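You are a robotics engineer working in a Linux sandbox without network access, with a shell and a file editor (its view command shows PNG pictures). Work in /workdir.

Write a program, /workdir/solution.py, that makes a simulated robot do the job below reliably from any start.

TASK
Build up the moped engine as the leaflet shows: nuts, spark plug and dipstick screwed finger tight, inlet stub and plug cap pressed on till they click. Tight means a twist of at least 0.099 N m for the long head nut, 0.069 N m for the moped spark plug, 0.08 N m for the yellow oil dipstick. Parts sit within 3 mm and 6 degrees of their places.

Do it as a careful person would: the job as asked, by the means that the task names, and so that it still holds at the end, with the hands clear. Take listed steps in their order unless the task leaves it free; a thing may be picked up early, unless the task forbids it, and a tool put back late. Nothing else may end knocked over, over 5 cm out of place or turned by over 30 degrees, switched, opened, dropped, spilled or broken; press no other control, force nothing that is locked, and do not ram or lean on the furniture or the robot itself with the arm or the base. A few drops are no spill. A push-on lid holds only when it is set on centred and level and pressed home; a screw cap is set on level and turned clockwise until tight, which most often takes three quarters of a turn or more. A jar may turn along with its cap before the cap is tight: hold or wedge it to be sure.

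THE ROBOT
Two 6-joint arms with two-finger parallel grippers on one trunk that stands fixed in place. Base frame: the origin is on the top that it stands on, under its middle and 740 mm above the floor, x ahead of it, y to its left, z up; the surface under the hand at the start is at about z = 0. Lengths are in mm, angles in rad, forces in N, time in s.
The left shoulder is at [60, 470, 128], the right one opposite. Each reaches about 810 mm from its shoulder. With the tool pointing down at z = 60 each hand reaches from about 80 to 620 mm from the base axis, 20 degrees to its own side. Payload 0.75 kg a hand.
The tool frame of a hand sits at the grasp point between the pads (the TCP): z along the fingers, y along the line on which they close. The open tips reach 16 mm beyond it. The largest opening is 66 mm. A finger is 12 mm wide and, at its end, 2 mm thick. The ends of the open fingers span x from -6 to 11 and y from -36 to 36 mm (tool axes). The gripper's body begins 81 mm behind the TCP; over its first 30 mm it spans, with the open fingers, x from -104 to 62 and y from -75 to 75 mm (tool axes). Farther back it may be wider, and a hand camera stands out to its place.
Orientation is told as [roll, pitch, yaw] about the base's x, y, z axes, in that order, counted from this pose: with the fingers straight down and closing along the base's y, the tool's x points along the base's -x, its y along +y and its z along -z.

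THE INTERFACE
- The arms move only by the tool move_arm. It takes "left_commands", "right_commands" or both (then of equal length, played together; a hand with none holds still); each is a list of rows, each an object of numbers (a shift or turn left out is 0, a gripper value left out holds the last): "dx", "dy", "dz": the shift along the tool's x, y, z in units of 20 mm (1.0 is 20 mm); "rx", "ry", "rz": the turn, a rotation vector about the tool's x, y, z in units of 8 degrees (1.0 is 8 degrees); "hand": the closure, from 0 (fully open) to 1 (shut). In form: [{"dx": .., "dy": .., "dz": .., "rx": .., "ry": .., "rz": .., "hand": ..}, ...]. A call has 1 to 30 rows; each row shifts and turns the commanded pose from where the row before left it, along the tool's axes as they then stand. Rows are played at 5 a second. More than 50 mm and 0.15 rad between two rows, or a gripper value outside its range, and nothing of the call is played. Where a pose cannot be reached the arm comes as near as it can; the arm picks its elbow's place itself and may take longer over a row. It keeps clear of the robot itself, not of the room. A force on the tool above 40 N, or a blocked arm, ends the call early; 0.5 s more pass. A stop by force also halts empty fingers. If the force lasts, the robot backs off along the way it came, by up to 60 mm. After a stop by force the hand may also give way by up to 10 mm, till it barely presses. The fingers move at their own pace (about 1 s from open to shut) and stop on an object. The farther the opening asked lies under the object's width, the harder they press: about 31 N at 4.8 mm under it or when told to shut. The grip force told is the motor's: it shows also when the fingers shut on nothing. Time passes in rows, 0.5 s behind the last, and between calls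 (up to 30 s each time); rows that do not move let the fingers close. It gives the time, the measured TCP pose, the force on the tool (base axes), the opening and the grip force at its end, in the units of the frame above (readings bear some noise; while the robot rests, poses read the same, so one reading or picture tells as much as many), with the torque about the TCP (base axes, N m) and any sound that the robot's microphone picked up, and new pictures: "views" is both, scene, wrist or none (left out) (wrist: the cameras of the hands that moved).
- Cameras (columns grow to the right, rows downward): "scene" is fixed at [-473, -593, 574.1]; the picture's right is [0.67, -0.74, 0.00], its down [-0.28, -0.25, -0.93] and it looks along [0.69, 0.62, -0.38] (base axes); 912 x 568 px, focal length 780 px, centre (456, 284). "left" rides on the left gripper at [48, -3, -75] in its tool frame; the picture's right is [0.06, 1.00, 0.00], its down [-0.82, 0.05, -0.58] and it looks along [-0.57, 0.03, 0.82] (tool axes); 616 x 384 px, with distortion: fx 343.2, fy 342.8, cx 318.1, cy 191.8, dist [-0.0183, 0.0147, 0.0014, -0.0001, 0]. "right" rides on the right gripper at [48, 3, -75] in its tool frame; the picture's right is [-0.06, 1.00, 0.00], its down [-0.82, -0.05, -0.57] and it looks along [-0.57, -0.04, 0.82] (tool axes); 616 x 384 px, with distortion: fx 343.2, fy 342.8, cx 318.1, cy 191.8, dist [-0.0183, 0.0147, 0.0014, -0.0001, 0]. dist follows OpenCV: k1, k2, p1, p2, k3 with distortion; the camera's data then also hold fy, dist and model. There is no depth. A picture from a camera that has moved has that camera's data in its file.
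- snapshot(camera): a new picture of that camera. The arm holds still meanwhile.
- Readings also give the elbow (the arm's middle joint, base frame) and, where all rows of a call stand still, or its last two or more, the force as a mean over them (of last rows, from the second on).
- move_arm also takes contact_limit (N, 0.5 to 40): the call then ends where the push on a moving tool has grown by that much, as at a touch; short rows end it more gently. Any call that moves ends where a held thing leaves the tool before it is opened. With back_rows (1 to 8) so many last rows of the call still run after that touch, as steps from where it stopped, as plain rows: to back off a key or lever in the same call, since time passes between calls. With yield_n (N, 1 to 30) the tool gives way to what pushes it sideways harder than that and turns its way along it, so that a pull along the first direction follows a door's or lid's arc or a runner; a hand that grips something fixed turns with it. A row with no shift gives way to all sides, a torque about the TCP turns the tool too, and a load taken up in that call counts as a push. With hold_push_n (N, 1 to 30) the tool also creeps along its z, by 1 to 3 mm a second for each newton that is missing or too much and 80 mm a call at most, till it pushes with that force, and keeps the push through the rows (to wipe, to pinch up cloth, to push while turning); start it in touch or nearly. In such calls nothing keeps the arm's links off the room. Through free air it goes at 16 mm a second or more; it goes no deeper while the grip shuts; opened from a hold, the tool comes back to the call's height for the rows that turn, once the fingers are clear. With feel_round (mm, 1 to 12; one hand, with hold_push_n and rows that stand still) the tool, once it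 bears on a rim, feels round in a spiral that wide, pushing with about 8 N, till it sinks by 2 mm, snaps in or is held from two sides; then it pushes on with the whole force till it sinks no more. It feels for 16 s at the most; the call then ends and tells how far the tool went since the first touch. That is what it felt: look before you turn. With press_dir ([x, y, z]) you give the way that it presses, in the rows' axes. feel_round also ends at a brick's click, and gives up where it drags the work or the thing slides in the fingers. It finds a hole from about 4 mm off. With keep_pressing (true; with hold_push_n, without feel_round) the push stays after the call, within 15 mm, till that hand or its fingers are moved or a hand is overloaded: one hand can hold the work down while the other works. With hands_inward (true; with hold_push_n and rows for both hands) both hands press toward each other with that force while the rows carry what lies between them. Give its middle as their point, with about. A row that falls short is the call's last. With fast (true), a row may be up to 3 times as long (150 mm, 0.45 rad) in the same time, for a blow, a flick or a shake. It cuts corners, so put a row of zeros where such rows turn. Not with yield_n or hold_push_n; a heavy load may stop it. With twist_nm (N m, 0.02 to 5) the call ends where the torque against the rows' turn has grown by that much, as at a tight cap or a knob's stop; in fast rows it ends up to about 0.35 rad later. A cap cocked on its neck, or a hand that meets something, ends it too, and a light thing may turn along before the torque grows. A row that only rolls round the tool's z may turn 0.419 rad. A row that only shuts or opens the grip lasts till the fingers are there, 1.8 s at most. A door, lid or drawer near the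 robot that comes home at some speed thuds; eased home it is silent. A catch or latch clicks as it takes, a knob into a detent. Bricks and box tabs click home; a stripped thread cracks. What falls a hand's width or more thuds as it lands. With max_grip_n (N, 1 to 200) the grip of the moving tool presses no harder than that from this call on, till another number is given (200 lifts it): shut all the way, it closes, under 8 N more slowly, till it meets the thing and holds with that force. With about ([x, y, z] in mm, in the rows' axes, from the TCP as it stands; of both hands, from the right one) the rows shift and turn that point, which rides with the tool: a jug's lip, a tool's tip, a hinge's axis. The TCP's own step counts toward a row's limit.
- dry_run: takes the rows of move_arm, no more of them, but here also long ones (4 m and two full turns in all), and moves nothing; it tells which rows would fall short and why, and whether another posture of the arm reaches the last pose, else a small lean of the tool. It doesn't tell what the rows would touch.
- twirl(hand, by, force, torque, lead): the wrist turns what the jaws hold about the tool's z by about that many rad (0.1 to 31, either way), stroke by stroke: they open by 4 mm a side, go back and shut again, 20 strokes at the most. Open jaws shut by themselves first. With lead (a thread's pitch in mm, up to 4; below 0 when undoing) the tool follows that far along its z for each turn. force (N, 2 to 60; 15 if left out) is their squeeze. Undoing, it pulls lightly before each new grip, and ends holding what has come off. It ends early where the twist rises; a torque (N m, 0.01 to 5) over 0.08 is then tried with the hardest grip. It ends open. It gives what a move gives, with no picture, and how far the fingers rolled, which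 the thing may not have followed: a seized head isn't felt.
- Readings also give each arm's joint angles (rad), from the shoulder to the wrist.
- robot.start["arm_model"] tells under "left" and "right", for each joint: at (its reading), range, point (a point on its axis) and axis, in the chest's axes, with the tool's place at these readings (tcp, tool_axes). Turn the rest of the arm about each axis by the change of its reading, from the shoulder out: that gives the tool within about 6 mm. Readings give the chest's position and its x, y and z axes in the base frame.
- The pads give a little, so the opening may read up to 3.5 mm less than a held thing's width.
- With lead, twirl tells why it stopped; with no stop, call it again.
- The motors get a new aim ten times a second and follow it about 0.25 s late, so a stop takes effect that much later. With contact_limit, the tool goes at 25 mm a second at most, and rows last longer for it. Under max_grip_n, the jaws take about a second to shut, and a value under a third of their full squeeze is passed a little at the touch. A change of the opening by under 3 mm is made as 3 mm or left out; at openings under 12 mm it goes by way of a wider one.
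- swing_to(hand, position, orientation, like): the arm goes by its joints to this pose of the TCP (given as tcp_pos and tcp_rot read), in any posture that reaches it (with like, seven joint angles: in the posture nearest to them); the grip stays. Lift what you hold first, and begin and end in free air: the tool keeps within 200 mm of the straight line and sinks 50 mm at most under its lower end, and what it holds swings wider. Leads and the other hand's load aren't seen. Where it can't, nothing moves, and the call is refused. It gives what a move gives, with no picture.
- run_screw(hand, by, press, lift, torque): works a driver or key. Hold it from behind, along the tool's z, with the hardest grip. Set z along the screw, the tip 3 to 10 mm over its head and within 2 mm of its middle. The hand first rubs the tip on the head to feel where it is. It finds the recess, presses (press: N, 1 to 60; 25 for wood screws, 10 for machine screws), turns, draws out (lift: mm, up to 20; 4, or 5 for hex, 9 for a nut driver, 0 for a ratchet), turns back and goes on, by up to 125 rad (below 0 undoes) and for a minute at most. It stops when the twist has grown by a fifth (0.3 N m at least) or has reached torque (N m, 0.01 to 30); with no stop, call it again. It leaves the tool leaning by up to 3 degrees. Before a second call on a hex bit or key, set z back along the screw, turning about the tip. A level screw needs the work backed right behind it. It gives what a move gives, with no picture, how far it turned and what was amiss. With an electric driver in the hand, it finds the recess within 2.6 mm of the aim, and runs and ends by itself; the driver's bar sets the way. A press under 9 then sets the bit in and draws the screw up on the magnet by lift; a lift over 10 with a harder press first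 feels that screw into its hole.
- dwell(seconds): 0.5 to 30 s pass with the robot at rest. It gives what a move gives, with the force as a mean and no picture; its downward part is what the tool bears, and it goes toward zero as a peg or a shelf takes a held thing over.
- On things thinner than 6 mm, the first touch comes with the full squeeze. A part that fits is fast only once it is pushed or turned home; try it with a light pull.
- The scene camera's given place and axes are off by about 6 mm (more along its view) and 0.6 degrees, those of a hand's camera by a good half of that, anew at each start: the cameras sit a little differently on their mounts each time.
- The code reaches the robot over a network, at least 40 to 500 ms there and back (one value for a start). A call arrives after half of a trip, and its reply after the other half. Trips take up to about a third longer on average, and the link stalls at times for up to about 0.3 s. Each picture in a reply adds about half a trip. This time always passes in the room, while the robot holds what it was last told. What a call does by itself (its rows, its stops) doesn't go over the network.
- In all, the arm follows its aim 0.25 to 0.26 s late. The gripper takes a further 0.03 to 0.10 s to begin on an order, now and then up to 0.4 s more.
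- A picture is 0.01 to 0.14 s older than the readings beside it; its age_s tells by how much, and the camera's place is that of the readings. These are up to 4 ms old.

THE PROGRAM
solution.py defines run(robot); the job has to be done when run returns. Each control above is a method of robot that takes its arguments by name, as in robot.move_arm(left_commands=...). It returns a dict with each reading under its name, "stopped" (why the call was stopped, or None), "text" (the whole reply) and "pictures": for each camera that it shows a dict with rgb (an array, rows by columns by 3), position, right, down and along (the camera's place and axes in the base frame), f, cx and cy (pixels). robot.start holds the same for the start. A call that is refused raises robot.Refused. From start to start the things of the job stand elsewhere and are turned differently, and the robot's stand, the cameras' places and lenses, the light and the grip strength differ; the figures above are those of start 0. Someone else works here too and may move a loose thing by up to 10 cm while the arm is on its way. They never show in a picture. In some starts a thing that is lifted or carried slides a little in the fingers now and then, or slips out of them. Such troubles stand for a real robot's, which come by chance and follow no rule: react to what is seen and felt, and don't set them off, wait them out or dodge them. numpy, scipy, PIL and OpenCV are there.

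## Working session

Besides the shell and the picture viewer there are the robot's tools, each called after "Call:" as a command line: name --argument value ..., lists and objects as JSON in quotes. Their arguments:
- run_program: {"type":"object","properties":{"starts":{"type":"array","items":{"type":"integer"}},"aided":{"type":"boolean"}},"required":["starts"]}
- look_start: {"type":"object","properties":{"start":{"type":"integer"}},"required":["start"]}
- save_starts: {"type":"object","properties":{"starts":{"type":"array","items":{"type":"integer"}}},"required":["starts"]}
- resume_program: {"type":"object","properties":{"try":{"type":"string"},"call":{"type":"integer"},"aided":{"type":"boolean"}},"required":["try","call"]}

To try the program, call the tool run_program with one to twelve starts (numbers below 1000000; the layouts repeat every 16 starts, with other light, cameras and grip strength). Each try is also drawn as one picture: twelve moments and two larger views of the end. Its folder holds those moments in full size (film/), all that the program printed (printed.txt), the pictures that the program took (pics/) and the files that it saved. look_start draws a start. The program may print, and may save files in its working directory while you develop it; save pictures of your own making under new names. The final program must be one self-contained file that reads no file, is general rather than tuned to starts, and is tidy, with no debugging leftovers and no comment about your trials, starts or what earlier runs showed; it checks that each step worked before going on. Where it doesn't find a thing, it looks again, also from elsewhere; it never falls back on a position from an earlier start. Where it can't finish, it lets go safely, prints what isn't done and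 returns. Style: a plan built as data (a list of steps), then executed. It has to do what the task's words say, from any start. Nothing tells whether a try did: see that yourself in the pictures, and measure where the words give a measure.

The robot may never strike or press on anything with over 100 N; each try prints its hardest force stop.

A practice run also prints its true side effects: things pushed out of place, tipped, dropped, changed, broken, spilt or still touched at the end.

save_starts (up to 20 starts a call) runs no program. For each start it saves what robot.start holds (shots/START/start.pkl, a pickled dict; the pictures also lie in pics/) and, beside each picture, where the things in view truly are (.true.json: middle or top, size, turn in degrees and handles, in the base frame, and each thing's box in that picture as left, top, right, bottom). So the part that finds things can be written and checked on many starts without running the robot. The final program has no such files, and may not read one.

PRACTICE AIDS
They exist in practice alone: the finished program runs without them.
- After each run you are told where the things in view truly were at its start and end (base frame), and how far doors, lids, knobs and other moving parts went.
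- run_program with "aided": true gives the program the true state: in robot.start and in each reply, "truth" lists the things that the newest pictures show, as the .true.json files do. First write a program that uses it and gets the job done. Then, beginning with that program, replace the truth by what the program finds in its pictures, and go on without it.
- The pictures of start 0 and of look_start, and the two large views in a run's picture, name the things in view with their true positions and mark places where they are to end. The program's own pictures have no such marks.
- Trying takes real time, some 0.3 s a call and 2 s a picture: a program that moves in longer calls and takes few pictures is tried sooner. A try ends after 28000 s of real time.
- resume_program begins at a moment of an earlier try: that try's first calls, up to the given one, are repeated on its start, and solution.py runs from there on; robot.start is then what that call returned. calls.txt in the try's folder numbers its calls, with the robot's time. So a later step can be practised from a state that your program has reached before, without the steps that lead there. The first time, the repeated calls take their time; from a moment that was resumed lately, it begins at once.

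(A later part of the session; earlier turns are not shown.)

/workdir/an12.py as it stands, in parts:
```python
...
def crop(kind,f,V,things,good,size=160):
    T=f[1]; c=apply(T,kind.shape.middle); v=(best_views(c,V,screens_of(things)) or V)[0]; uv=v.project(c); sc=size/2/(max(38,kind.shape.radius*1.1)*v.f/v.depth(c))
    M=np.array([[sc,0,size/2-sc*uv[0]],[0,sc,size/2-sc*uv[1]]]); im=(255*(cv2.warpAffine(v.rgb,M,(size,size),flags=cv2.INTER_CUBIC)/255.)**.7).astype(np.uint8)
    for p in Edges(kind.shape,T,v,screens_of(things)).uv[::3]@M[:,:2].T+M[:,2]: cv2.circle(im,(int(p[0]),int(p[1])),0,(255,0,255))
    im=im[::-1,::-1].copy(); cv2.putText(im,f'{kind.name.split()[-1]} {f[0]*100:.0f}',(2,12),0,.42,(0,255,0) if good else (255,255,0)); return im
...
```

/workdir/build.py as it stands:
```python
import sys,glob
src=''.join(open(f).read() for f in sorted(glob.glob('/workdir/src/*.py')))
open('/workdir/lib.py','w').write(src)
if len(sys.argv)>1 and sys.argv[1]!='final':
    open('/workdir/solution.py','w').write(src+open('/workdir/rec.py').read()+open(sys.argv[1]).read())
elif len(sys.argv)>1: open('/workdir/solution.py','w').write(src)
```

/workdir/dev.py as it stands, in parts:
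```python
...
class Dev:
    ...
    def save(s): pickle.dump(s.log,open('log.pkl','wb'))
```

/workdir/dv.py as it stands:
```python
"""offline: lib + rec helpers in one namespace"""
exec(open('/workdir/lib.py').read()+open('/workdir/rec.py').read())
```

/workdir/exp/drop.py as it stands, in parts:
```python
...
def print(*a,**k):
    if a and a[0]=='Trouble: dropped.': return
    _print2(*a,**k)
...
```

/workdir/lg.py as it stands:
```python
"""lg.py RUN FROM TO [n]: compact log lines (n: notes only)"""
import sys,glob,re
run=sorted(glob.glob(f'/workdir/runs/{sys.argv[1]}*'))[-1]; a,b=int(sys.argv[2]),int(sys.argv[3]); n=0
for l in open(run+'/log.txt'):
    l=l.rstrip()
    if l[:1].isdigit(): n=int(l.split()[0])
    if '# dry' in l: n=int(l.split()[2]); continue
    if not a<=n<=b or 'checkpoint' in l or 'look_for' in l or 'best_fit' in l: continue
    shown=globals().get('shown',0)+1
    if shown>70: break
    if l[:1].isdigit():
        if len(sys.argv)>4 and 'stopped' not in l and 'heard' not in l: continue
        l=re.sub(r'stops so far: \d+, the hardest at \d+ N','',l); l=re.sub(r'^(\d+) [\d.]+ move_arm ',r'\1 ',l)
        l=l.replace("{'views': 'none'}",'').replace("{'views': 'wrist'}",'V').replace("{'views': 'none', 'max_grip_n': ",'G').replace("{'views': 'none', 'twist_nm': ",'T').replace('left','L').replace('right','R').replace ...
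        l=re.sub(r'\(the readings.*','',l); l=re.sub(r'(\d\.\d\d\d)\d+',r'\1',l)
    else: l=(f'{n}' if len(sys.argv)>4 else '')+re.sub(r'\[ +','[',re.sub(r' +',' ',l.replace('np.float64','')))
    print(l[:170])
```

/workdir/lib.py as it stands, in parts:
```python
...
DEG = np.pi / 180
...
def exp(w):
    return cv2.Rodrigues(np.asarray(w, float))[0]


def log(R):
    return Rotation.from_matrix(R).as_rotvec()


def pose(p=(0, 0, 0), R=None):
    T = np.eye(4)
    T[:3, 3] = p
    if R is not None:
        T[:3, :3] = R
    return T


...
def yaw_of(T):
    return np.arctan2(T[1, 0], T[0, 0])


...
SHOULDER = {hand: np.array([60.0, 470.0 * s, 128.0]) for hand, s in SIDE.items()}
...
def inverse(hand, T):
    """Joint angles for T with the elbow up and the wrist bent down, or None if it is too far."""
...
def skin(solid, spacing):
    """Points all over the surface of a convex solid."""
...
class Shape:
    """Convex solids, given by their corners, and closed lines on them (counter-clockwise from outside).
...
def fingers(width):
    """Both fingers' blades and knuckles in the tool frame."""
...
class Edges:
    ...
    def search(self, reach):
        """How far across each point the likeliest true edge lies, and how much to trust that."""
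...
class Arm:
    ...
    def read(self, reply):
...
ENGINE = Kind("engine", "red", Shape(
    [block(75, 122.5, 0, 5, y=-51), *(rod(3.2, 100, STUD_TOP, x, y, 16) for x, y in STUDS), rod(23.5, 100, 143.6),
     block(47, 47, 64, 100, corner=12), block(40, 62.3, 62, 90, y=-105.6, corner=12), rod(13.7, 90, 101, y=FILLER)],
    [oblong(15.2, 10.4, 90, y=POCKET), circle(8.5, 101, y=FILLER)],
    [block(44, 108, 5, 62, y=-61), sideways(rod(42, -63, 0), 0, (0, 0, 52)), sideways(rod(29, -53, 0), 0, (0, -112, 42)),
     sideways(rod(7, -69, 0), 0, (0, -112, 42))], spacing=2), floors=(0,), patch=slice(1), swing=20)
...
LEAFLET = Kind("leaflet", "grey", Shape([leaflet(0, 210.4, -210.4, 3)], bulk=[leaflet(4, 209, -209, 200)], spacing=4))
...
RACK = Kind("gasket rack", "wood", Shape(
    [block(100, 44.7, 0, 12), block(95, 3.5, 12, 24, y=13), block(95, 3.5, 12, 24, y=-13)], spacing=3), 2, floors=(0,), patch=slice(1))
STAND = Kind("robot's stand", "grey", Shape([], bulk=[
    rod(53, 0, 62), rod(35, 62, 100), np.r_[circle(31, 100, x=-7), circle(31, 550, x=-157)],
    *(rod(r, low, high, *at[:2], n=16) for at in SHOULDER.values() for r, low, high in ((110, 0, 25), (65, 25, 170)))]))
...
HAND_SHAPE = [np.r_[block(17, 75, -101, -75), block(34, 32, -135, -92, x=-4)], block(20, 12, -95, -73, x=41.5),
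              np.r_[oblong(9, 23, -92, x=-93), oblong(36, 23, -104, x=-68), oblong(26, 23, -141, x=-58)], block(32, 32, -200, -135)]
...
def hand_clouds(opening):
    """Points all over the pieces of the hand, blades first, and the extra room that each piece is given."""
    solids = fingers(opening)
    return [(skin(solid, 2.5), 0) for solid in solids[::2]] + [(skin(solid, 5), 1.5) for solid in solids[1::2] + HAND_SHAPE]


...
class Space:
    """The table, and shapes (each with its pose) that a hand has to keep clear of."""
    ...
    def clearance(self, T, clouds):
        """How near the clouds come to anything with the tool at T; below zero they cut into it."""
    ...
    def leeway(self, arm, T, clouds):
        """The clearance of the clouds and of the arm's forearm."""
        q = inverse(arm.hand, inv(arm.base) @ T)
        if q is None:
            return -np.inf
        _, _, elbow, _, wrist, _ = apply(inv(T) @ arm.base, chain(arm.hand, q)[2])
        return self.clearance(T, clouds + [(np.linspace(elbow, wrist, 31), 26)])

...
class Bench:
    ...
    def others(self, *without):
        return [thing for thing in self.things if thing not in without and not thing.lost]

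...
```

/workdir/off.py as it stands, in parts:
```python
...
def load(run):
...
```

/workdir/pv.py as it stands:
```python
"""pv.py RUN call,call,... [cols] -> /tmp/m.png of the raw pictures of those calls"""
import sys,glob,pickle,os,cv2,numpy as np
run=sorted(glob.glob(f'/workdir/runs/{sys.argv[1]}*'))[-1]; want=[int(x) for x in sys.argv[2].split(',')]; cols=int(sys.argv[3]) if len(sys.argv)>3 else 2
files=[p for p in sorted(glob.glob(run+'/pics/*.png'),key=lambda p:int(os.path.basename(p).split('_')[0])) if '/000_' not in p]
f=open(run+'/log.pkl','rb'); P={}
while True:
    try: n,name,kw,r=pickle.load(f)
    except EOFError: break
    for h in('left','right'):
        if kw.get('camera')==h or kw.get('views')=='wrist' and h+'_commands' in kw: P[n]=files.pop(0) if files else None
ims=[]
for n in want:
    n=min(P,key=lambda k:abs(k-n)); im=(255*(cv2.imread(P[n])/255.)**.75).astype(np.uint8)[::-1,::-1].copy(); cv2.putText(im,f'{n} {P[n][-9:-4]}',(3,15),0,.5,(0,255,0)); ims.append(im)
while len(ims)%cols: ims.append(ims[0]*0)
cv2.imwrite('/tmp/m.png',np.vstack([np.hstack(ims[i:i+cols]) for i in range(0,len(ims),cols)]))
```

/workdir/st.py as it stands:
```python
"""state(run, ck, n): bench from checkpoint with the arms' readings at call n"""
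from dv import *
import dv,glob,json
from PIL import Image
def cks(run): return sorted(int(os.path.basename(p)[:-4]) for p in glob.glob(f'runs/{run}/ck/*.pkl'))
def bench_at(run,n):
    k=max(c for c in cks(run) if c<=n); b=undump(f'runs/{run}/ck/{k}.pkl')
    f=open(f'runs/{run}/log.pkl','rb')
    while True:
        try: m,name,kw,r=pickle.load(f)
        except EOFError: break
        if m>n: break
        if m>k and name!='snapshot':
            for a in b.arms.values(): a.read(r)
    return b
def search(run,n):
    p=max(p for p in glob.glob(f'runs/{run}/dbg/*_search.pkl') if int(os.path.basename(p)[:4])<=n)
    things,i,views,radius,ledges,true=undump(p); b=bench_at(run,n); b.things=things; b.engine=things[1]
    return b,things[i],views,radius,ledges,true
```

```bash
cd /workdir && python3 build.py && cat > an65.py <<'E'
from dv import *
import re,collections
D=pickle.load(open('runs/040_start0/guard.pkl','rb'))
R=[]
for hand,g,T,n,text in D:
    bad=bool(re.search(rf'\b{n}\b',text.split('(')[0])) and 'short' in text
    why=re.search(r'\(row \d+: ([^;]*)',text); R.append((hand,g,T,bad,why.group(1) if why else ''))
print(collections.Counter((g>0,bad,w[:45]) for h,g,T,bad,w in R))
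names=['rail','camera','bracket','wrist','fingers']
for grp in (True,False):
    X=[];Yv=[]
    for hand,g,T,bad,w in R:
        if (g>0)!=grp: continue
        sh=Space([(Shape([],bulk=STAND.shape.solids[4::2] if grp else STAND.shape.solids[:3]),np.eye(4))],table=False)
        globals()['AMPLE']=99
        X.append([sh.clearance(T,[(skin(s,5),0)]) for s in HAND_SHAPE]+[sh.clearance(T,[(skin(s,5),0) for s in fingers(30)])]+[inverse(hand,T)[2]]); Yv.append(bad)
    X=np.array(X);Yv=np.array(Yv); m=X[:,:5].min(1)
    print('shoulder' if grp else 'stand',Yv.mean())
    for lo,hi in ((0,5),(5,10),(10,15),(15,20),(20,25),(25,30),(30,40),(40,50),(50,100)):
        k=(m>=lo)&(m<hi); print(lo,hi,k.sum(),Yv[k].sum(),[f'{names[j]} {Yv[k&(X[:,:5].argmin(1)==j)].sum()}/{(k&(X[:,:5].argmin(1)==j)).sum()}' for j in range(5)])
    print(X[Yv&(m>20)].round(1)[:12])
E
python3 an65.py | cut -c1-400
```

```text
Counter({(True, False, ''): 490, (False, False, ''): 293, (True, True, "the arm would meet the robot's body"): 110, (False, True, "the arm would meet the robot's body"): 7})
shoulder 0.18333333333333332
0 5 22 13 ['rail 6/9', 'camera 5/8', 'bracket 2/5', 'wrist 0/0', 'fingers 0/0']
5 10 29 15 ['rail 8/14', 'camera 1/3', 'bracket 3/6', 'wrist 1/1', 'fingers 2/5']
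10 15 36 16 ['rail 13/20', 'camera 2/6', 'bracket 1/8', 'wrist 0/0', 'fingers 0/2']
15 20 34 15 ['rail 7/15', 'camera 3/8', 'bracket 3/8', 'wrist 1/2', 'fingers 1/1']
20 25 40 19 ['rail 14/19', 'camera 1/5', 'bracket 3/11', 'wrist 1/2', 'fingers 0/3']
25 30 439 32 ['rail 32/439', 'camera 0/0', 'bracket 0/0', 'wrist 0/0', 'fingers 0/0']
30 40 0 0 ['rail 0/0', 'camera 0/0', 'bracket 0/0', 'wrist 0/0', 'fingers 0/0']
40 50 0 0 ['rail 0/0', 'camera 0/0', 'bracket 0/0', 'wrist 0/0', 'fingers 0/0']
50 100 0 0 ['rail 0/0', 'camera 0/0', 'bracket 0/0', 'wrist 0/0', 'fingers 0/0']
[[25.  25.  25.  25.  25.   2.8]
 [25.  25.  25.  25.  25.   2.6]
 [25.  25.  25.  25.  25.   2.5]
 [25.  25.  25.  24.7 25.   2.8]
 [25.  25.  25.  25.  25.   2.8]
 [22.8 25.  25.  25.  25.   2.7]
 [25.  25.  25.  25.  25.   2.6]
 [25.  25.  21.1 25.  25.   2.5]
 [25.  25.  25.  25.  25.   2.6]
 [25.  22.1 25.  25.  23.4  2.5]
 [25.  25.  25.  25.  25.   2.5]
 [25.  25.  25.  25.  25.   2.5]]
stand 0.023333333333333334
0 5 7 3 ['rail 2/5', 'camera 0/0', 'bracket 0/1', 'wrist 0/0', 'fingers 1/1']
5 10 21 3 ['rail 1/3', 'camera 0/3', 'bracket 0/4', 'wrist 0/0', 'fingers 2/11']
10 15 13 0 ['rail 0/4', 'camera 0/0', 'bracket 0/4', 'wrist 0/1', 'fingers 0/4']
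15 20 18 0 ['rail 0/9', 'camera 0/2', 'bracket 0/1', 'wrist 0/0', 'fingers 0/6']
20 25 18 0 ['rail 0/5', 'camera 0/0', 'bracket 0/6', 'wrist 0/0', 'fingers 0/7']
25 30 222 0 ['rail 0/222', 'camera 0/0', 'bracket 0/0', 'wrist 0/0', 'fingers 0/0']
30 40 0 0 ['rail 0/0', 'camera 0/0', 'bracket 0/0', 'wrist 0/0', 'fingers 0/0']
40 50 0 0 ['rail 0/0', 'camera 0/0', 'bracket 0/0', 'wrist 0/0', 'fingers 0/0']
50 100 0 0 ['rail 0/0', 'camera 0/0', 'bracket 0/0', 'wrist 0/0', 'fingers 0/0']
[]
```

```bash
cd /workdir && cat > an66.py <<'E'
from dv import *
import re,collections
from scipy.optimize import differential_evolution as de
D=pickle.load(open('runs/040_start0/guard.pkl','rb'))
Ts=[];B=[];Q=[]
for hand,g,T,n,text in D:
    if g: Ts.append(pose(-SHOULDER[hand]*(1,1,0))@T); B.append(bool(re.search(rf'\b{n}\b',text.split('(')[0])) and 'short' in text); Q.append(inverse(hand,T))
Ts=np.array(Ts);B=np.array(B);Q=np.array(Q)
def dist(p,top):
    P=Ts[:,:3,:3]@np.array(p,float)+Ts[:,:3,3]; return np.sqrt(P[:,0]**2+P[:,1]**2+np.maximum(P[:,2]-top,0)**2)
for z in (0,-50,-80,-100,-120,-150,-200):
  for top in (130,170,250):
    d=dist((0,0,z),top); e=min((((d<t)!=B).sum(),t) for t in range(60,220,2)); print((z,top),e,end='; ')
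  print()
def model(v):
    top,z,r,y,r2,x,z3,r3=v
    return np.minimum.reduce([dist((0,0,z),top)-r,dist((0,y,-90),top)-r2,dist((0,-y,-90),top)-r2,dist((x,0,z3),top)-r3])
r=de(lambda v:(1/(1+np.exp(np.clip(model(v)*(2*B-1)*-1/2,-50,50)))).sum(),[(50,300),(-200,0),(50,200),(30,90),(50,150),(-110,60),(-160,0),(50,160)],seed=0,maxiter=150,tol=1e-4)
print(r.x.round(),r.fun,((model(r.x)<0)&~B).sum(),((model(r.x)>0)&B).sum())
for t in np.arange(2.4,2.9,0.05): k=(Q[:,2]>t)&(Q[:,2]<t+.05); print(round(t,2),k.sum(),B[k].sum(),end=' | ')
E
OMP_NUM_THREADS=1 python3 an66.py 2>&1| sed 's/np.int64//g' | cut -c1-400
```

```text
(0, 130) ((79), 140); (0, 170) ((79), 140); (0, 250) ((79), 140); 
(-50, 130) ((86), 152); (-50, 170) ((91), 152); (-50, 250) ((91), 152); 
(-80, 130) ((88), 160); (-80, 170) ((99), 152); (-80, 250) ((101), 152); 
(-100, 130) ((91), 158); (-100, 170) ((104), 158); (-100, 250) ((110), 60); 
(-120, 130) ((95), 152); (-120, 170) ((109), 128); (-120, 250) ((110), 60); 
(-150, 130) ((99), 158); (-150, 170) ((106), 124); (-150, 250) ((110), 60); 
(-200, 130) ((105), 148); (-200, 170) ((106), 118); (-200, 250) ((110), 60); 
[  50.  -59.  170.   55.  130. -110. -141.  107.] 50.61360238065646 24 23
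2.4 57 2 | 2.45 68 8 | 2.5 66 10 | 2.55 76 17 | 2.6 65 22 | 2.65 46 16 | 2.7 33 16 | 2.75 16 7 | 2.8 15 8 | 2.85 5 4 | 
```

```bash
cd /workdir && python3 - <<'E'
import pickle,re,collections,glob
D=pickle.load(open('runs/040_start0/guard.pkl','rb'))
print(collections.Counter(re.sub(r'[-\d.]+','N',t) for *_,t in D).most_common(6))
C=collections.Counter()
for f in glob.glob('runs/039*/log.txt'):
    for l in open(f):
        if '# dry' in l: C[re.sub(r'(N, )+','N, ',re.sub(r'[-\d.]+','N',l.strip()))[:170]]+=1
for k in C.most_common(7): print(k)
E
python3 lg.py 039_start24 440 484 | grep -v "^ # dry\|^ # fit" | cut -c1-230 | tail -22
```

```text
[('every row is in reach', 783), ("left hand would fall short: row N (row N: the arm would meet the robot's body; short by N mm and N rad; no clear posture reaches the last pose from here; it does with the tool turned by [N, N, N] rad about the base axes)", 19), ("right hand would fall short: row N (row N: the arm would meet the robot's body; short by N mm and N rad; no clear posture reaches the last pose from here; it does with the tool turned by [N, N, N] rad about the base axes)", 17), ("left hand would fall short: row N, N (row N: the arm would meet the robot's body; short by N mm and N rad; no clear posture reaches the last pose from here; it does with the tool turned by [N, N, N] rad about the base axes)", 11), ("right hand would fall short: row N, N (row N: the arm would meet the robot's body; short by N mm and N rad; no clear posture reaches the last pose from here; it does with the tool turned by [N, N, N] rad about the base axes)", 9), ("right hand would fall short: row N, N, N (row N: the arm would meet the robot's body; short by N mm and N rad; no clear posture reaches the last pose from here)", 7)]
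('# dry N left hand would fall short: row N, N (row N: joint N at its end (N is at the shoulder); short by N mm and N rad; another posture of the arm reaches the last pose)', 2448)
('# dry N left hand would fall short: row N, N (row N: joint N, N at its end (N is at the shoulder); short by N mm and N rad; another posture of the arm reaches the last po', 359)
('# dry N left hand would fall short: row N (row N: joint N at its end (N is at the shoulder); short by N mm and N rad; another posture of the arm reaches the last pose)', 316)
('# dry N left hand would fall short: row N, N (row N: joint N at its end (N is at the shoulder); short by N mm and N rad; another posture of the arm reaches the las', 233)
('# dry N left hand would fall short: row N, N (row N: joint N at its end (N is at the shoulder); short by N mm and N rad; another posture of the arm reaches the last po', 174)
('# dry N left hand would fall short: row N (row N: joint N, N at its end (N is at the shoulder); short by N mm and N rad; another posture of the arm reaches the last pose)', 170)
('# dry N left hand would fall short: row N, N (row N: joint N at its end (N is at the shoulder); short by N mm and N rad; another posture of the', 145)
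462 R 2 G200} [270.1 -402.0 290.1] [0.9 0.9 0.7] [0.02 0.02 0.02] 23.2 0.0
464 R 30  [172.0 8.2 335.5] [-1.1 -2.1 -2.3] [-0.05 0.02 -0.06] 23.2 0.1
465 R 4 V [172.1 8.5 336.0] [-1.4 -3.4 -1.4] [-0.05 0.02 -0.05] 23.2 0.1
 # bring TROUBLE the dipstick is not where it was
 # Trouble: the dipstick is not where it was.
467 R 30  [268.8 -401.3 291.0] [-1.3 -0.2 -1.7] [0.0 -0.06 -0.01] 23.2 0.0
468 snapshot {'camera': 'L'}
 # held moved [0.1 0.1 -0.2] [-2.5 0.2 -1.4] off plan [-0.4 0.5 0.8] [-1.3 -0.2 -1. ] q0.61
470 R 19 V [116.2 20.8 327.7] [0.6 -6.0 -3.1] [0.06 0.05 0.01] 23.2 0.0
472 R 22 V [217.7 -74.4 334.8] [0.5 1.2 0.7] [0.01 -0.01 -0.05] 23.2 0.1
474 R 23  [270.6 -402.9 291.4] [0.8 0.5 0.8] [0.05 0.0 0.02] 23.2 0.1
 # witness [171, 219] sees [-0.4 0.4 -2.1] [-5.8 0.3 -3. ] off plan [-0.8 0.9 -1.3] [-7.1 0.1 -4. ] q0.41
476 L 30  [141.8 -22.0 117.7] [-0.5 4.8 -2.0] [-0.05 0.04 0.05] 14.1 33.0
477 L 17 V [122.6 -49.5 33.7] [-0.4 -0.1 1.5] [0.06 0.07 0.02] 14.1 32.4
 # held moved [-0.2 0.3 0.2] [2.1 -0.4 1.5] off plan [-0.6 0.8 1. ] [0.8 -0.7 0.5] q0.61
478 L 5  [121.4 -48.5 18.4] [-0.2 -5.8 -1.8] [0.03 0.01 -0.01] 14.1 32.5
479 L 2 G200} [121.3 -48.7 18.5] [-0.2 -6.2 -1.0] [0.04 -0.01 -0.01] 23.9 0.0
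480 L 4  [110.4 -51.6 31.1] [0.9 -0.1 -2.4] [-0.09 0.02 0.01] 23.9 0.0  L hand out of reach approached as far as the arm can: row 2 (row 2: the arm would meet the robot's
481 1585.9 swing_to L 0 {'hand': 'L'} [113.3 -52.2 35.1] [0.4 3.8 0.5] [-0.02 -0.02 -0.04] 23.9 0.2
 # Trouble: the left arm was short of its aim.
 # pick dipstick [138. -38. 12.] ((-4.3), 'left', 'z', 17, 'd', 9, 'open', 26, 'tilt', 12) 0.1s
483 L 9 V [123.9 -55.0 92.5] [0.2 -2.3 -2.2] [-0.05 0.0 -0.02] 23.9 0.1
```

```bash
cd /workdir && python3 - <<'E'
import pickle
f=open('runs/039_start24/log.pkl','rb'); k=0
while True:
    try: m,name,kw,r=pickle.load(f)
    except EOFError: break
    if 476<=m<2000 and name!='snapshot' and r.get('left_joint angles') and ('left_commands' in kw or kw.get('hand')=='left'):
        k+=1
        if k<12: print(m,name,r['left_joint angles'],r['left_tcp_pos'],r['clock'])
E
grep "# dry" runs/039_start24/log.txt | awk '$3>482' | head -2 | cut -c1-250; python3 lg.py 039_start25 640 700 | grep -v "^ # dry\|^ # fit" | cut -c1-200 | head -30; grep -n "FAILED\|DROP\|checkpoint" runs/039_start25/log.txt | cut -c1-100 | tail -12
```

```text
476 move_arm [1.435, 0.635, 0.0, 0.998, -0.07, 1.642, -0.375] [141.8, -22.0, 117.7] 1571.7
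477 move_arm [1.625, 0.799, 0.0, 1.059, -0.475, 1.461, -1.122] [122.6, -49.5, 33.7] 1576.0
478 move_arm [1.635, 0.798, 0.0, 1.122, -0.504, 1.388, -1.065] [121.4, -48.5, 18.4] 1578.3
479 move_arm [1.635, 0.798, 0.0, 1.122, -0.504, 1.388, -1.065] [121.3, -48.7, 18.5] 1579.8
480 move_arm [1.653, 0.796, 0.0, 1.075, -0.489, 1.44, -1.08] [110.4, -51.6, 31.1] 1581.2
481 swing_to [1.648, 0.784, 0.0, 1.084, 2.651, -1.429, 2.053] [113.3, -52.2, 35.1] 1585.9
483 move_arm [1.527, 0.712, 0.0, 0.953, 2.936, -1.541, 2.059] [123.9, -55.0, 92.5] 1589.3
1885 move_arm [1.452, 0.853, 0.0, 0.681, 3.042, -1.758, 3.016] [142.4, -59.3, 94.8] 2298.9
1886 move_arm [1.452, 0.855, 0.0, 0.679, 3.042, -1.763, 3.018] [142.6, -58.3, 95.0] 2301.4
1888 move_arm [1.449, 0.618, 0.0, 1.246, 3.04, -1.265, 1.625] [141.5, -36.4, 52.5] 2307.1
1889 move_arm [1.447, 0.62, 0.0, 1.278, 3.04, -1.227, 1.614] [141.6, -34.4, 42.8] 2309.1
  # dry 484 left hand would fall short: row 20 (row 20: joint 6 at its end (1 is at the shoulder); short by 3.0 mm and 0.052 rad; another posture of the arm reaches the last pose)
  # dry 485 left hand would fall short: row 20 (row 20: joint 6 at its end (1 is at the shoulder); short by 3.0 mm and 0.052 rad; another posture of the arm reaches the last pose)
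640 L 2 V [321.6 280.2 257.2] [2.5 -1.8 1.0] [-0.08 -0.05 0.02] 60.9 31.7
642 L 18 V [378.0 199.7 241.1] [-2.1 1.7 -0.8] [0.02 0.06 0.06] 60.9 32.2
644 L 11 V [293.6 197.5 233.0] [3.1 -2.9 1.2] [0.04 0.05 -0.08] 60.9 32.0
 # held moved [-0.1 0. 0.5] [0.2 -2.4 0.1] off plan [-2.4 0.2 2.3] [0.2 -3.4 0.1] q0.53
645 L 3  [292.5 196.6 230.8] [-1.3 3.7 -2.1] [-0.05 0.03 -0.06] 60.9 31.9
646 L 7 V [292.6 196.2 218.3] [1.6 -0.8 1.5] [0.03 0.09 -0.03] 60.9 31.6
 # held moved [0. -0. -0.4] [-0.2 -1.4 -0. ] off plan [-2.4 0.2 1.9] [-0.1 -4.7 0. ] q0.57
 # entered [-0.7 -0. -6.8]
647 L 8  [292.5 195.2 140.2] [0.7 0.9 1.6] [0.04 0.08 -0.06] 60.9 31.7
648 L 2  [291.7 195.3 140.0] [-0.3 1.4 0.2] [0.04 0.04 -0.02] 60.9 31.8
649 L 2 G200} [292.0 194.9 140.0] [0.2 0.2 0.0] [0.06 -0.01 -0.06] 66.1 0.0
650 L 6  [289.1 187.1 222.4] [-2.1 2.5 -1.0] [-0.04 -0.04 0.0] 66.1 0.0
652 L 10 V [296.9 195.7 256.7] [-2.6 2.3 -2.1] [-0.02 0.0 -0.03] 66.1 0.0
654 L 30  [271.8 171.5 193.6] [2.7 -3.2 1.5] [0.06 0.02 -0.04] 66.1 0.1
655 L 4 V [271.9 171.6 193.4] [2.0 -3.0 0.4] [0.08 0.04 -0.03] 66.1 0.0
 # sits True [0.1 -1. -1.6] False
 # pick barrel [62. 162. 35.] ((-0.0), 'left', 'z', 52, 'd', 4, 'open', 34, 'tilt', 2) 0.0s
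657 L 15 V [63.9 164.9 155.7] [0.2 -2.6 0.4] [0.04 -0.02 -0.07] 66.1 0.0
659 L 30  [66.2 197.6 150.0] [-0.6 -2.3 0.1] [-0.01 0.02 0.03] 66.1 0.1
660 L 6 V [66.0 199.1 149.1] [-0.4 -2.2 1.0] [0.05 0.04 0.06] 66.1 0.0
 # sight barrel 2 101 [62. 162. 35.] -> [([63.0, 162.0, 35.0], 0), ([63.0, 162.0, 35.0], 0)] 4s TRUE [[70, 163, 35]]
662 L 11 V [67.8 285.5 167.1] [-0.7 0.5 1.1] [0.06 0.01 -0.05] 66.1 0.1
 # pick barrel [63. 162. 35.] ((-0.0), 'left', 'z', 52, 'd', 4, 'open', 34, 'tilt', 0) 0.0s
663 L 2 G200} [68.0 285.6 166.2] [-0.2 -0.8 2.3] [0.02 0.01 -0.01] 33.9 0.1
665 L 14 V [36.3 157.8 99.2] [0.5 2.7 0.3] [-0.03 0.01 0.06] 33.9 0.1
666 L 3  [35.6 157.4 81.1] [-0.9 1.4 1.6] [0.08 -0.03 0.05] 33.9 0.1
667 L 2  [38.7 157.7 79.7] [-0.1 -0.6 0.9] [0.03 -0.02 0.05] 33.9 0.1
668 L 3  [36.6 156.9 66.3] [0.0 0.2 2.1] [0.03 0.01 -0.03] 33.9 0.0
669 L 2 G200} [36.5 157.1 66.1] [0.5 0.4 6.8] [0.13 0.17 0.04] 22.9 31.6
670 L 7 V [35.3 157.8 95.9] [0.3 -0.4 -6.7] [-0.02 0.12 -0.01] 22.9 31.8
612:  # checkpoint 546 brought dipstick
648:  # checkpoint 586 mounted dipstick
661:  # checkpoint 597 brought green base gasket
665:  # DROP green base gasket [341. 243. 230.]
666:  # checkpoint 602 dropped green base gasket
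701:  # checkpoint 637 brought green base gasket
723:  # checkpoint 655 mounted green base gasket
743:  # checkpoint 670 brought barrel
764:  # checkpoint 687 mounted barrel
777:  # checkpoint 698 brought copper head gasket
780:  # DROP copper head gasket [329. 318. 226.]
781:  # checkpoint 701 dropped copper head gasket
```

```bash
cd /workdir && python3 lg.py 039_start25 702 757 | grep -v "^ # dry\|^ # fit" | cut -c1-190 | tail -32;  python3 lg.py 039_start26 308 329 | grep -v "^ # dry\|^ # fit" | cut -c1-190 | head -24
```

```text
 # Trouble: the left arm was stopped in row 5 (left hand): the force on the tool passed its limit at 53 N (the readings are from after the stop); the commanded pose is no
738 L 8 V [421.4 517.1 76.5] [-1.6 -0.3 1.8] [-0.04 -0.58 -0.24] 60.9 31.7 stopped in row 5 (L hand): the force on the tool passed its limit at 48 N 
739 1721.5 swing_to L 0 {'hand': 'L'} [421.0 517.1 76.6] [-1.9 0.7 1.3] [0.0 -0.34 -0.01] 60.9 31.9  
 # bring TROUBLE the left arm was stopped in row 5 (left hand): the force on the tool passed its limit at 48 N (the readings are from after the stop); the commanded pose 
 # Trouble: the left arm was stopped in row 5 (left hand): the force on the tool passed its limit at 48 N (the readings are from after the stop); the commanded pose is no
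740 snapshot {'camera': 'L'}
 # held moved [-0. -0. 0.] [-0. -0. -0.] off plan [-1.7 0.1 -0.2] [0.2 -10.8 0.2] q0.63
 # witness NOTHING
742 L 8 V [420.8 518.6 75.4] [-0.8 -0.1 0.5] [0.02 -0.04 -0.04] 60.9 31.9 stopped in row 5 (L hand): the force on the tool passed its limit at 51 N 
743 1724.1 swing_to L 0 {'hand': 'L'} [421.1 518.3 75.3] [0.8 -0.5 -0.6] [0.02 0.09 -0.02] 60.9 32.6  
 # Trouble: the left arm was stopped in row 5 (left hand): the force on the tool passed its limit at 51 N (the readings are from after the stop); the commanded pose is no
745 L 8 V [421.6 520.5 75.0] [-0.4 0.3 -0.6] [-0.02 -0.07 0.01] 60.9 31.9 stopped in row 5 (L hand): the force on the tool passed its limit at 51 N 
746 1726.5 swing_to L 0 {'hand': 'L'} [421.4 520.1 75.1] [-0.2 0.0 -0.2] [0.01 0.02 -0.01] 60.9 31.9  
 # bring TROUBLE the left arm was stopped in row 5 (left hand): the force on the tool passed its limit at 51 N (the readings are from after the stop); the commanded pose 
 # Trouble: the left arm was stopped in row 5 (left hand): the force on the tool passed its limit at 51 N (the readings are from after the stop); the commanded pose is no
747 snapshot {'camera': 'L'}
 # held moved [-0. -0. -0.] [0. 0. -0.] off plan [-1.7 0.1 -0.2] [0.2 -10.8 0.2] q0.62
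 # witness NOTHING
749 L 8 V [421.4 521.1 73.6] [-3.0 -0.3 0.0] [0.0 -0.04 -0.01] 60.9 31.7 stopped in row 5 (L hand): the force on the tool passed its limit at 51 N 
750 1729.2 swing_to L 0 {'hand': 'L'} [421.5 520.8 73.6] [0.1 0.5 -0.9] [0.03 0.01 0.02] 60.9 31.8  
 # Trouble: the left arm was stopped in row 5 (left hand): the force on the tool passed its limit at 51 N (the readings are from after the stop); the commanded pose is no
 # carry_out TROUBLE the copper head gasket could not be mounted
752 L 8 V [420.3 520.7 73.6] [-2.8 -0.8 -0.8] [0.0 -0.04 -0.01] 60.9 32.0 stopped in row 5 (L hand): the force on the tool passed its limit at 49 N 
753 1731.6 swing_to L 0 {'hand': 'L'} [420.3 520.4 73.7] [0.0 1.6 -0.3] [0.02 0.07 -0.05] 60.9 31.4  
 # Trouble: the left arm was stopped in row 5 (left hand): the force on the tool passed its limit at 49 N (the readings are from after the stop); the commanded pose is no
755 L 8 V [420.3 520.7 74.1] [-1.4 0.8 -0.9] [-0.03 -0.04 -0.05] 60.9 31.5 stopped in row 5 (L hand): the force on the tool passed its limit at 49 N 
756 1734.0 swing_to L 0 {'hand': 'L'} [419.7 520.7 74.1] [-1.9 0.0 -1.1] [0.01 -0.11 -0.05] 60.9 32.3  
 # bring TROUBLE the left arm was stopped in row 5 (left hand): the force on the tool passed its limit at 49 N (the readings are from after the stop); the commanded pose 
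 # Trouble: the left arm was stopped in row 5 (left hand): the force on the tool passed its limit at 49 N (the readings are from after the stop); the commanded pose is no
757 snapshot {'camera': 'L'}
 # held moved [0. -0. -0.] [0. 0. 0.] off plan [-1.7 0.1 -0.3] [0.2 -10.7 0.2] q0.62
 # witness NOTHING
308 L 13 V [290.9 -35.1 163.2] [-3.2 6.6 1.0] [-0.05 -0.04 -0.07] 10.8 28.4
 # held moved [-0. 0.3 0.1] [0.2 -0. 2.9] off plan [1.1 0.9 -0.4] [0.2 0.1 2.1] q0.57
310 R 30  [395.6 -124.0 163.2] [-4.5 -3.1 -0.6] [-0.04 -0.05 -0.05] 24.3 0.0
311 R 5 V [395.5 -122.5 162.4] [-3.1 -2.7 -0.7] [-0.05 0.01 0.01] 24.3 0.0
313 R 16 V [277.1 -167.4 157.4] [2.3 1.8 0.8] [-0.02 0.0 0.04] 24.3 0.1
315 R 20  [263.4 -405.9 288.7] [-1.7 -0.7 -2.1] [0.05 -0.02 0.09] 24.3 0.1
 # witness [218, 217] sees [-0.3 -2.1 0.5] [0.2 0.2 -0.6] off plan [0.8 -1.2 0. ] [0.4 0.3 1.4] q0.57
316 L 3  [291.4 -37.2 151.4] [4.1 -7.9 1.3] [0.03 0.02 -0.1] 10.8 28.1
317 L 2  [290.5 -35.0 159.8] [3.5 -7.3 2.5] [0.01 0.01 -0.04] 10.8 28.0
318 L 2  [290.4 -34.7 163.3] [-2.3 4.0 0.2] [-0.02 -0.05 -0.05] 10.8 28.1
319 L 2  [290.7 -37.2 158.8] [3.3 -6.8 2.2] [0.03 0.0 0.04] 10.8 27.8
320 L 8 V [291.3 -36.3 145.1] [3.8 -7.4 1.0] [-0.01 0.07 -0.05] 10.8 28.3
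 # held moved [-0.1 -0. -0. ] [-0. 0.1 0. ] off plan [1. 0.9 -0.5] [0.2 0.1 2.1] q0.53
 # entered [-1.1 -1. -11.2]
321 L 5  [291.2 -37.4 138.2] [0.1 -0.3 0.7] [-0.04 -0.06 0.04] 10.8 27.7 stopped in row 4 (L hand): the force on the tool passed its limit at 40 N 
322 875.0 swing_to L 0 {'hand': 'L'} [291.5 -37.0 139.5] [-2.2 4.2 0.0] [0.02 0.04 0.01] 10.8 28.4  
 # Trouble: the left arm was stopped in row 4 (left hand): the force on the tool passed its limit at 40 N (the readings are from after the stop); the commanded pose is no
323 L 2  [291.7 -37.3 139.6] [-1.0 1.9 0.4] [0.04 0.05 -0.01] 10.8 27.7  
324 L 2 G200} [292.2 -37.2 139.7] [-2.7 4.1 -1.2] [-0.03 0.04 0.0] 18.9 0.2  
325 L 5  [292.5 -36.2 173.0] [-3.1 5.9 -2.1] [0.0 -0.02 -0.03] 18.9 0.1  
 # Trouble: the dipstick is not fast.
326 L 2 G200} [292.8 -38.8 169.2] [1.0 -3.8 1.6] [0.03 0.01 -0.05] 22.8 0.2  
 # Trouble: the left hand finds no clear way.
 # Trouble: the dipstick is not fast.
```

```bash
cd /workdir && python3 lg.py 039_start25 702 736 | grep -v "^ # dry\|^ # fit" | cut -c1-170 | head -42 | tail -30; python3 - <<'E'
from PIL import Image
im=Image.open('/workdir/runs/039_start25/film.png'); print(im.size)
w,h=im.size; im.crop((0,int(h*0.55),w,h)).resize((1100,int(1100*h*0.45/w))).save('/tmp/m.png')
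E
```

```text
715 L 16 V [410.2 388.5 112.9] [3.1 -0.8 0.1] [0.0 0.02 -0.06] 66.1 0.0
 # sight copper head gasket 3 73 [391. 358. 21.] -> [([391.0, 358.0, 21.0], 34), ([391.0, 358.0, 21.0], 34)] 7s TRUE [[399, 359, 20]]
 # pick copper head gasket [391. 358. 21.] ((-6.6), 'left', 'z', -3, 'd', 4, 'open', 66, 'tilt', 14) 0.0s
716 L 2 G200} [409.8 388.6 113.0] [2.4 0.4 0.8] [0.01 0.04 -0.08] 66.1 0.0
718 L 21 V [389.1 356.4 64.8] [2.8 -1.0 -0.6] [-0.01 0.02 0.02] 66.1 0.1
719 L 3  [394.1 357.0 47.4] [-1.7 1.0 -0.1] [0.03 0.06 0.01] 66.1 0.0
720 L 3  [396.5 356.5 33.8] [0.4 -0.4 1.1] [0.02 0.06 -0.02] 66.1 0.0
721 L 2 G200} [396.9 357.7 33.6] [-0.9 -0.4 5.5] [0.17 0.02 0.05] 60.9 32.0
722 L 7 V [389.8 356.2 65.5] [1.0 -0.7 -3.4] [-0.01 -0.07 -0.02] 60.9 32.2
 # held moved [-0.6 0.1 0.5] [0. -7.2 0.2] off plan [-1.7 0.1 -0.3] [0. -7.3 0.2] q0.65
724 L 18 V [412.8 467.1 77.6] [3.0 0.2 -0.1] [0.04 0.0 -0.06] 60.9 31.8 stopped in row 12 (L hand): the force on the tool passed its limit at 40 N 
725 1710.8 swing_to L 0 {'hand': 'L'} [412.3 466.9 77.6] [-2.0 0.3 -0.7] [0.03 -0.04 0.01] 60.9 31.7  
 # bring TROUBLE the left arm was stopped in row 12 (left hand): the force on the tool passed its limit at 40 N (the readings are from after the stop); the commanded pose
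 # Trouble: the left arm was stopped in row 12 (left hand): the force on the tool passed its limit at 40 N (the readings are from after the stop); the commanded pose is n
726 snapshot {'camera': 'L'}
 # held moved [0. 0. -0.] [-0.1 -3.2 -0.1] off plan [-1.7 0.1 -0.4] [-0.1 -10.5 0.1] q0.64
 # witness NOTHING
728 L 11 V [422.6 516.5 74.5] [-3.8 -0.9 4.1] [-0.1 -0.97 -0.34] 60.9 32.0 stopped in row 8 (L hand): the force on the tool passed its limit at 48 N 
729 1714.1 swing_to L 0 {'hand': 'L'} [422.1 516.7 74.9] [-2.9 -0.1 -1.5] [0.0 -0.14 -0.09] 60.9 31.8  
 # Trouble: the left arm was stopped in row 8 (left hand): the force on the tool passed its limit at 48 N (the readings are from after the stop); the commanded pose is no
731 L 8 V [421.2 516.6 75.0] [-1.4 1.0 0.0] [0.0 -0.04 -0.04] 60.9 31.9 stopped in row 5 (L hand): the force on the tool passed its limit at 53 N 
732 1716.5 swing_to L 0 {'hand': 'L'} [420.8 516.6 75.3] [-1.8 -0.3 -1.2] [-0.02 -0.09 -0.03] 60.9 32.0  
 # bring TROUBLE the left arm was stopped in row 5 (left hand): the force on the tool passed its limit at 53 N (the readings are from after the stop); the commanded pose 
 # Trouble: the left arm was stopped in row 5 (left hand): the force on the tool passed its limit at 53 N (the readings are from after the stop); the commanded pose is no
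733 snapshot {'camera': 'L'}
 # held moved [-0. -0. 0.1] [0.3 -0.2 0.2] off plan [-1.7 0.1 -0.3] [0.2 -10.7 0.2] q0.62
 # witness NOTHING
735 L 8 V [420.7 517.3 75.5] [-2.4 0.0 0.5] [-0.05 -0.08 -0.01] 60.9 31.9 stopped in row 5 (L hand): the force on the tool passed its limit at 53 N 
736 1719.1 swing_to L 0 {'hand': 'L'} [420.4 517.2 75.7] [0.1 0.1 -0.9] [0.0 0.07 0.0] 60.9 31.9  
 # Trouble: the left arm was stopped in row 5 (left hand): the force on the tool passed its limit at 53 N (the readings are from after the stop); the commanded pose is no
(1280, 1000)
```

View /tmp/m.png

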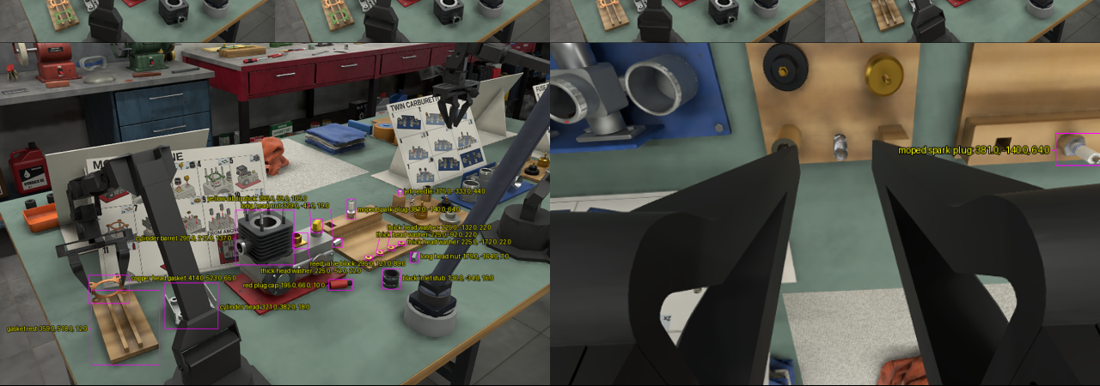

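```bash
cd /workdir && cat > an67.py <<'E'
from st import *
f=open('runs/039_start25/log.pkl','rb'); k=0
b=bench_at('039_start25',722); arm=b.arms['left']
while True:
    try: m,name,kw,r=pickle.load(f)
    except EOFError: break
    if 721<=m<733 and name!='snapshot':
        arm.read(r); T=arm.tool
        print(m,name,r['left_joint angles'],r['left_tcp_pos'],r['left_tcp_rot'],r['left_elbow'],{t.kind.name:round(c,1) for t in b.others() for c in [Space([(t.kind.shape,t.T)],table=False).leeway(arm,T,hand_clouds(61))] if c<25})
        if m in(724,731): print(r['stopped']); print(np.array([[row[k] for k in ('dx','dy','dz','rx','ry','rz')] for row in kw['left_commands']])[:14].round(2))
print([(t.kind.name,t.T[:3,3].round(),round(yaw_of(t.T)/DEG)) for t in b.things if t.kind in (LEAFLET,ENGINE,RACK)])
E
python3 an67.py 2>&1 | sed 's/np.float64//g' | cut -c1-260
```

```text
721 move_arm [0.353, 0.063, 0.0, 2.224, -0.098, 0.602, 0.304] [396.9, 357.7, 33.6] [-0.004, -0.26, -0.12] [134.0, 443.1, 424.0] {'leaflet': (23.9), 'cylinder head': (9.4)}
722 move_arm [0.365, -0.024, 0.0, 2.201, -0.086, 0.714, 0.298] [389.8, 356.2, 65.5] [-0.005, -0.26, -0.122] [109.0, 450.9, 429.1] {'cylinder head': (14.7)}
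724 move_arm [0.054, 0.244, 0.0, 1.787, -0.082, 1.349, -0.066] [412.8, 467.1, 77.6] [0.059, 0.243, -0.14] [190.0, 463.1, 405.0] {}
stopped in row 12 (left hand): the force on the tool passed its limit at 40 N (the readings are from after the stop); the commanded pose is now the measured one
[[-0.02 -0.11 -0.41  0.02  0.    0.01]
 [-0.03 -0.01 -0.87  0.    0.    0.  ]
 [-0.03 -0.01 -0.87  0.    0.    0.  ]
 [-0.01 -0.01 -0.4   0.    0.    0.  ]
 [ 0.02  0.69  0.46 -0.21  0.37 -0.01]
 [-0.07  1.14  0.42 -0.25  0.69  0.03]
 [-0.14  1.55  0.61 -0.2   0.97  0.04]
 [-0.11  0.83  0.34 -0.01  0.54  0.02]
 [-0.13  0.83  0.34 -0.01  0.54  0.02]
 [-0.27  1.53  0.6   0.15  0.99  0.05]
 [-0.24  1.12  0.38  0.22  0.71  0.05]
 [-0.1   0.44  0.12  0.11  0.27  0.02]
 [-0.1  -0.17  0.59  0.02  0.06 -0.05]
 [-0.17 -0.    0.36  0.   -0.   -0.  ]]
725 swing_to [0.054, 0.244, 0.0, 1.789, -0.082, 1.349, -0.066] [412.3, 466.9, 77.6] [0.059, 0.245, -0.14] [190.0, 463.1, 405.0] {}
728 move_arm [-0.079, 0.417, 0.0, 1.578, -0.091, 1.585, -0.18] [422.6, 516.5, 74.5] [0.007, 0.445, -0.118] [236.0, 484.0, 378.0] {}
729 swing_to [-0.079, 0.417, 0.0, 1.578, -0.093, 1.588, -0.18] [422.1, 516.7, 74.9] [0.007, 0.448, -0.119] [235.0, 484.1, 377.9] {}
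731 move_arm [-0.08, 0.417, 0.0, 1.578, -0.087, 1.592, -0.183] [421.2, 516.6, 75.0] [0.0, 0.454, -0.121] [236.1, 483.9, 377.9] {}
stopped in row 5 (left hand): the force on the tool passed its limit at 53 N (the readings are from after the stop); the commanded pose is now the measured one
[[-0.2  -0.21  0.41 -0.    0.23 -0.  ]
 [-0.13 -0.13  0.36  0.    0.18  0.01]
 [-0.09  0.06  0.6   0.03  0.06 -0.02]
 [-0.19 -0.    0.35  0.   -0.   -0.  ]
 [-0.   -0.    0.   -0.    0.    0.  ]
 [-0.   -0.    0.   -0.    0.    0.  ]
 [-0.   -0.    0.   -0.    0.    0.  ]
 [-0.   -0.    0.   -0.    0.    0.  ]]
732 swing_to [-0.08, 0.417, 0.0, 1.578, -0.087, 1.595, -0.183] [420.8, 516.6, 75.3] [0.0, 0.455, -0.12] [236.1, 483.9, 377.9] {}
[('engine', array([288., 202.,   1.]), 0), ('leaflet', array([423., 165.,  -0.]), 2), ('gasket rack', array([352., 516.,  -1.]), -7)]
```

```bash
cd /workdir && ls runs/039_start25/film | head -20 | tr '\n' ' '; python3 - <<'E'
from PIL import Image
import glob
f=sorted(glob.glob('/workdir/runs/039_start25/film/*'))
im=Image.open(f[0]); print(im.size); im2=Image.open('/workdir/runs/039_start25/film.png').crop((0,600,640,1000))
c=im.crop((0,100,560,480)); o=Image.new('RGB',(1200,400)); o.paste(c,(0,0)); o.paste(im2,(560,0)); o.save('/tmp/m.png')
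E
python3 - <<'E'
import json,glob
for s in range(16):
    for p in glob.glob(f'/workdir/shots/{s}/pics/*scene*.true.json')[:1]:
        d=json.load(open(p)); d=d if isinstance(d,list) else d.get('things',d)
        print(s,[(t['name'][:14],t.get('middle',t.get('centre')),t.get('size')) for t in d if 'leaflet' in t['name'] or 'rest' in t['name']])
E
```

```text
00_0s.png 01_47s.png 02_131s.png 03_197s.png 04_282s.png 05_394s.png 06_618s.png 07_856s.png 08_1059s.png 09_1245s.png 10_1535s.png 11_1763s.png (640, 400)
0 []
1 []
2 []
3 []
4 []
5 []
6 []
7 []
8 []
9 []
10 []
11 []
12 []
13 []
14 []
15 []
```

View /tmp/m.png

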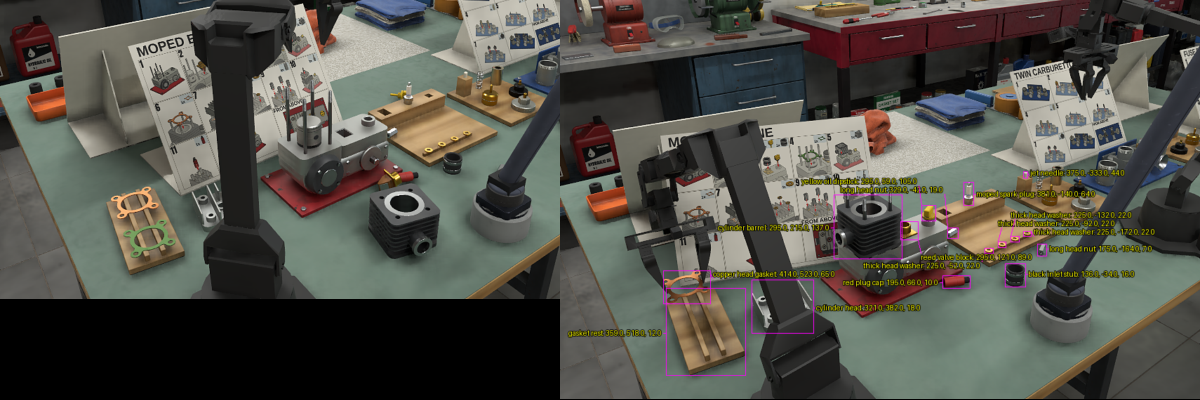

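```bash
cd /workdir && python3 - <<'E'
from PIL import Image
import glob
o=Image.new('RGB',(1200,4*190))
for s in range(16):
    f=sorted(glob.glob(f'/workdir/runs/03[3-9]_start{s}/film/00*'))[-1]
    o.paste(Image.open(f).crop((0,80,380,320)).resize((300,190)),(s%4*300,s//4*190))
o.save('/tmp/m.png')
E
```

```text
(no output)
```

View /tmp/m.png

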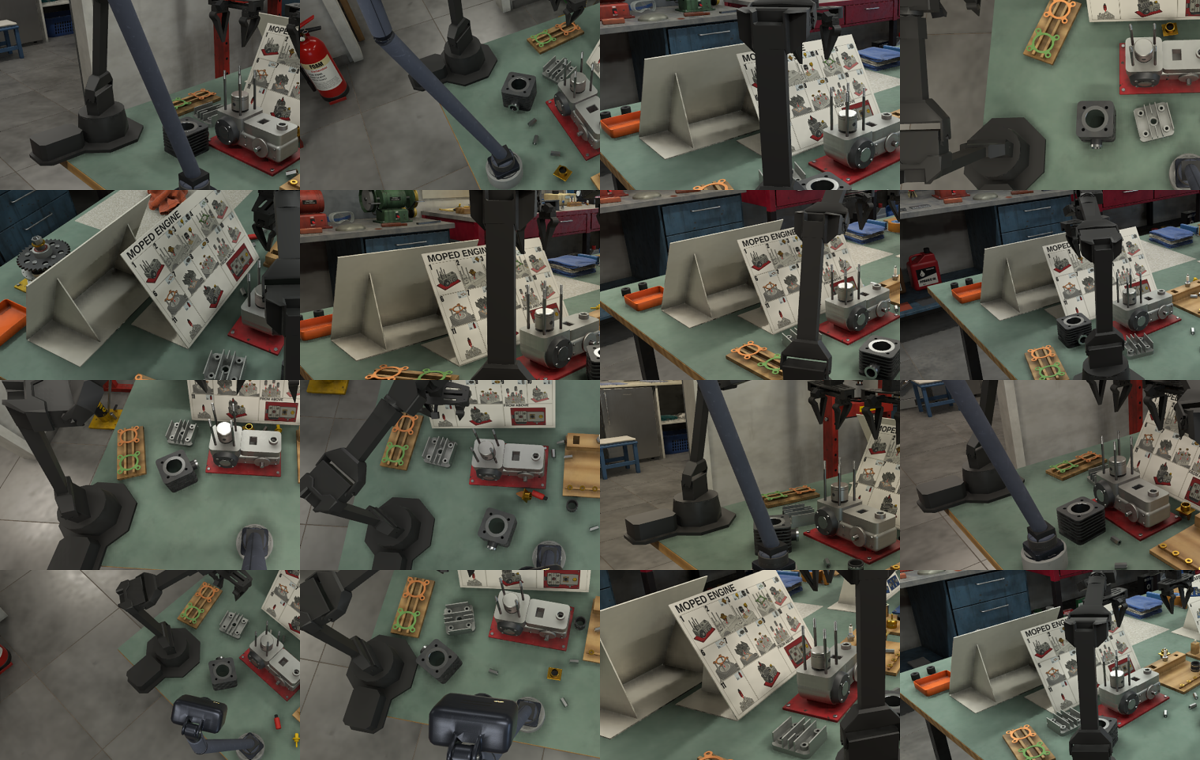

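```bash
cd /workdir && python3 pv.py 039_start25 722,724,728,731 2; python3 - <<'E'
import sys; sys.path.insert(0,'/workdir')
from st import *
b=bench_at('039_start25',722); part=b.arms['left'].load; print(part.picked.round(2)); print(b.arms['left'].held.round(2))
E
grep "^731 " runs/039_start25/log.txt | cut -c150-700
```

```text
orce on the tool passed its limit at 53 N (the readings are from after the stop); the commanded pose is now the measured one stops so far: 3, the hardest at 53 N stopped in row 5 (left hand): the force on the tool passed its limit at 53 N (the readings are from after the stop); the commanded pose is now the measured oneTraceback (most recent call last):
  File "<stdin>", line 3, in <module>
AttributeError: 'NoneType' object has no attribute 'picked'
```

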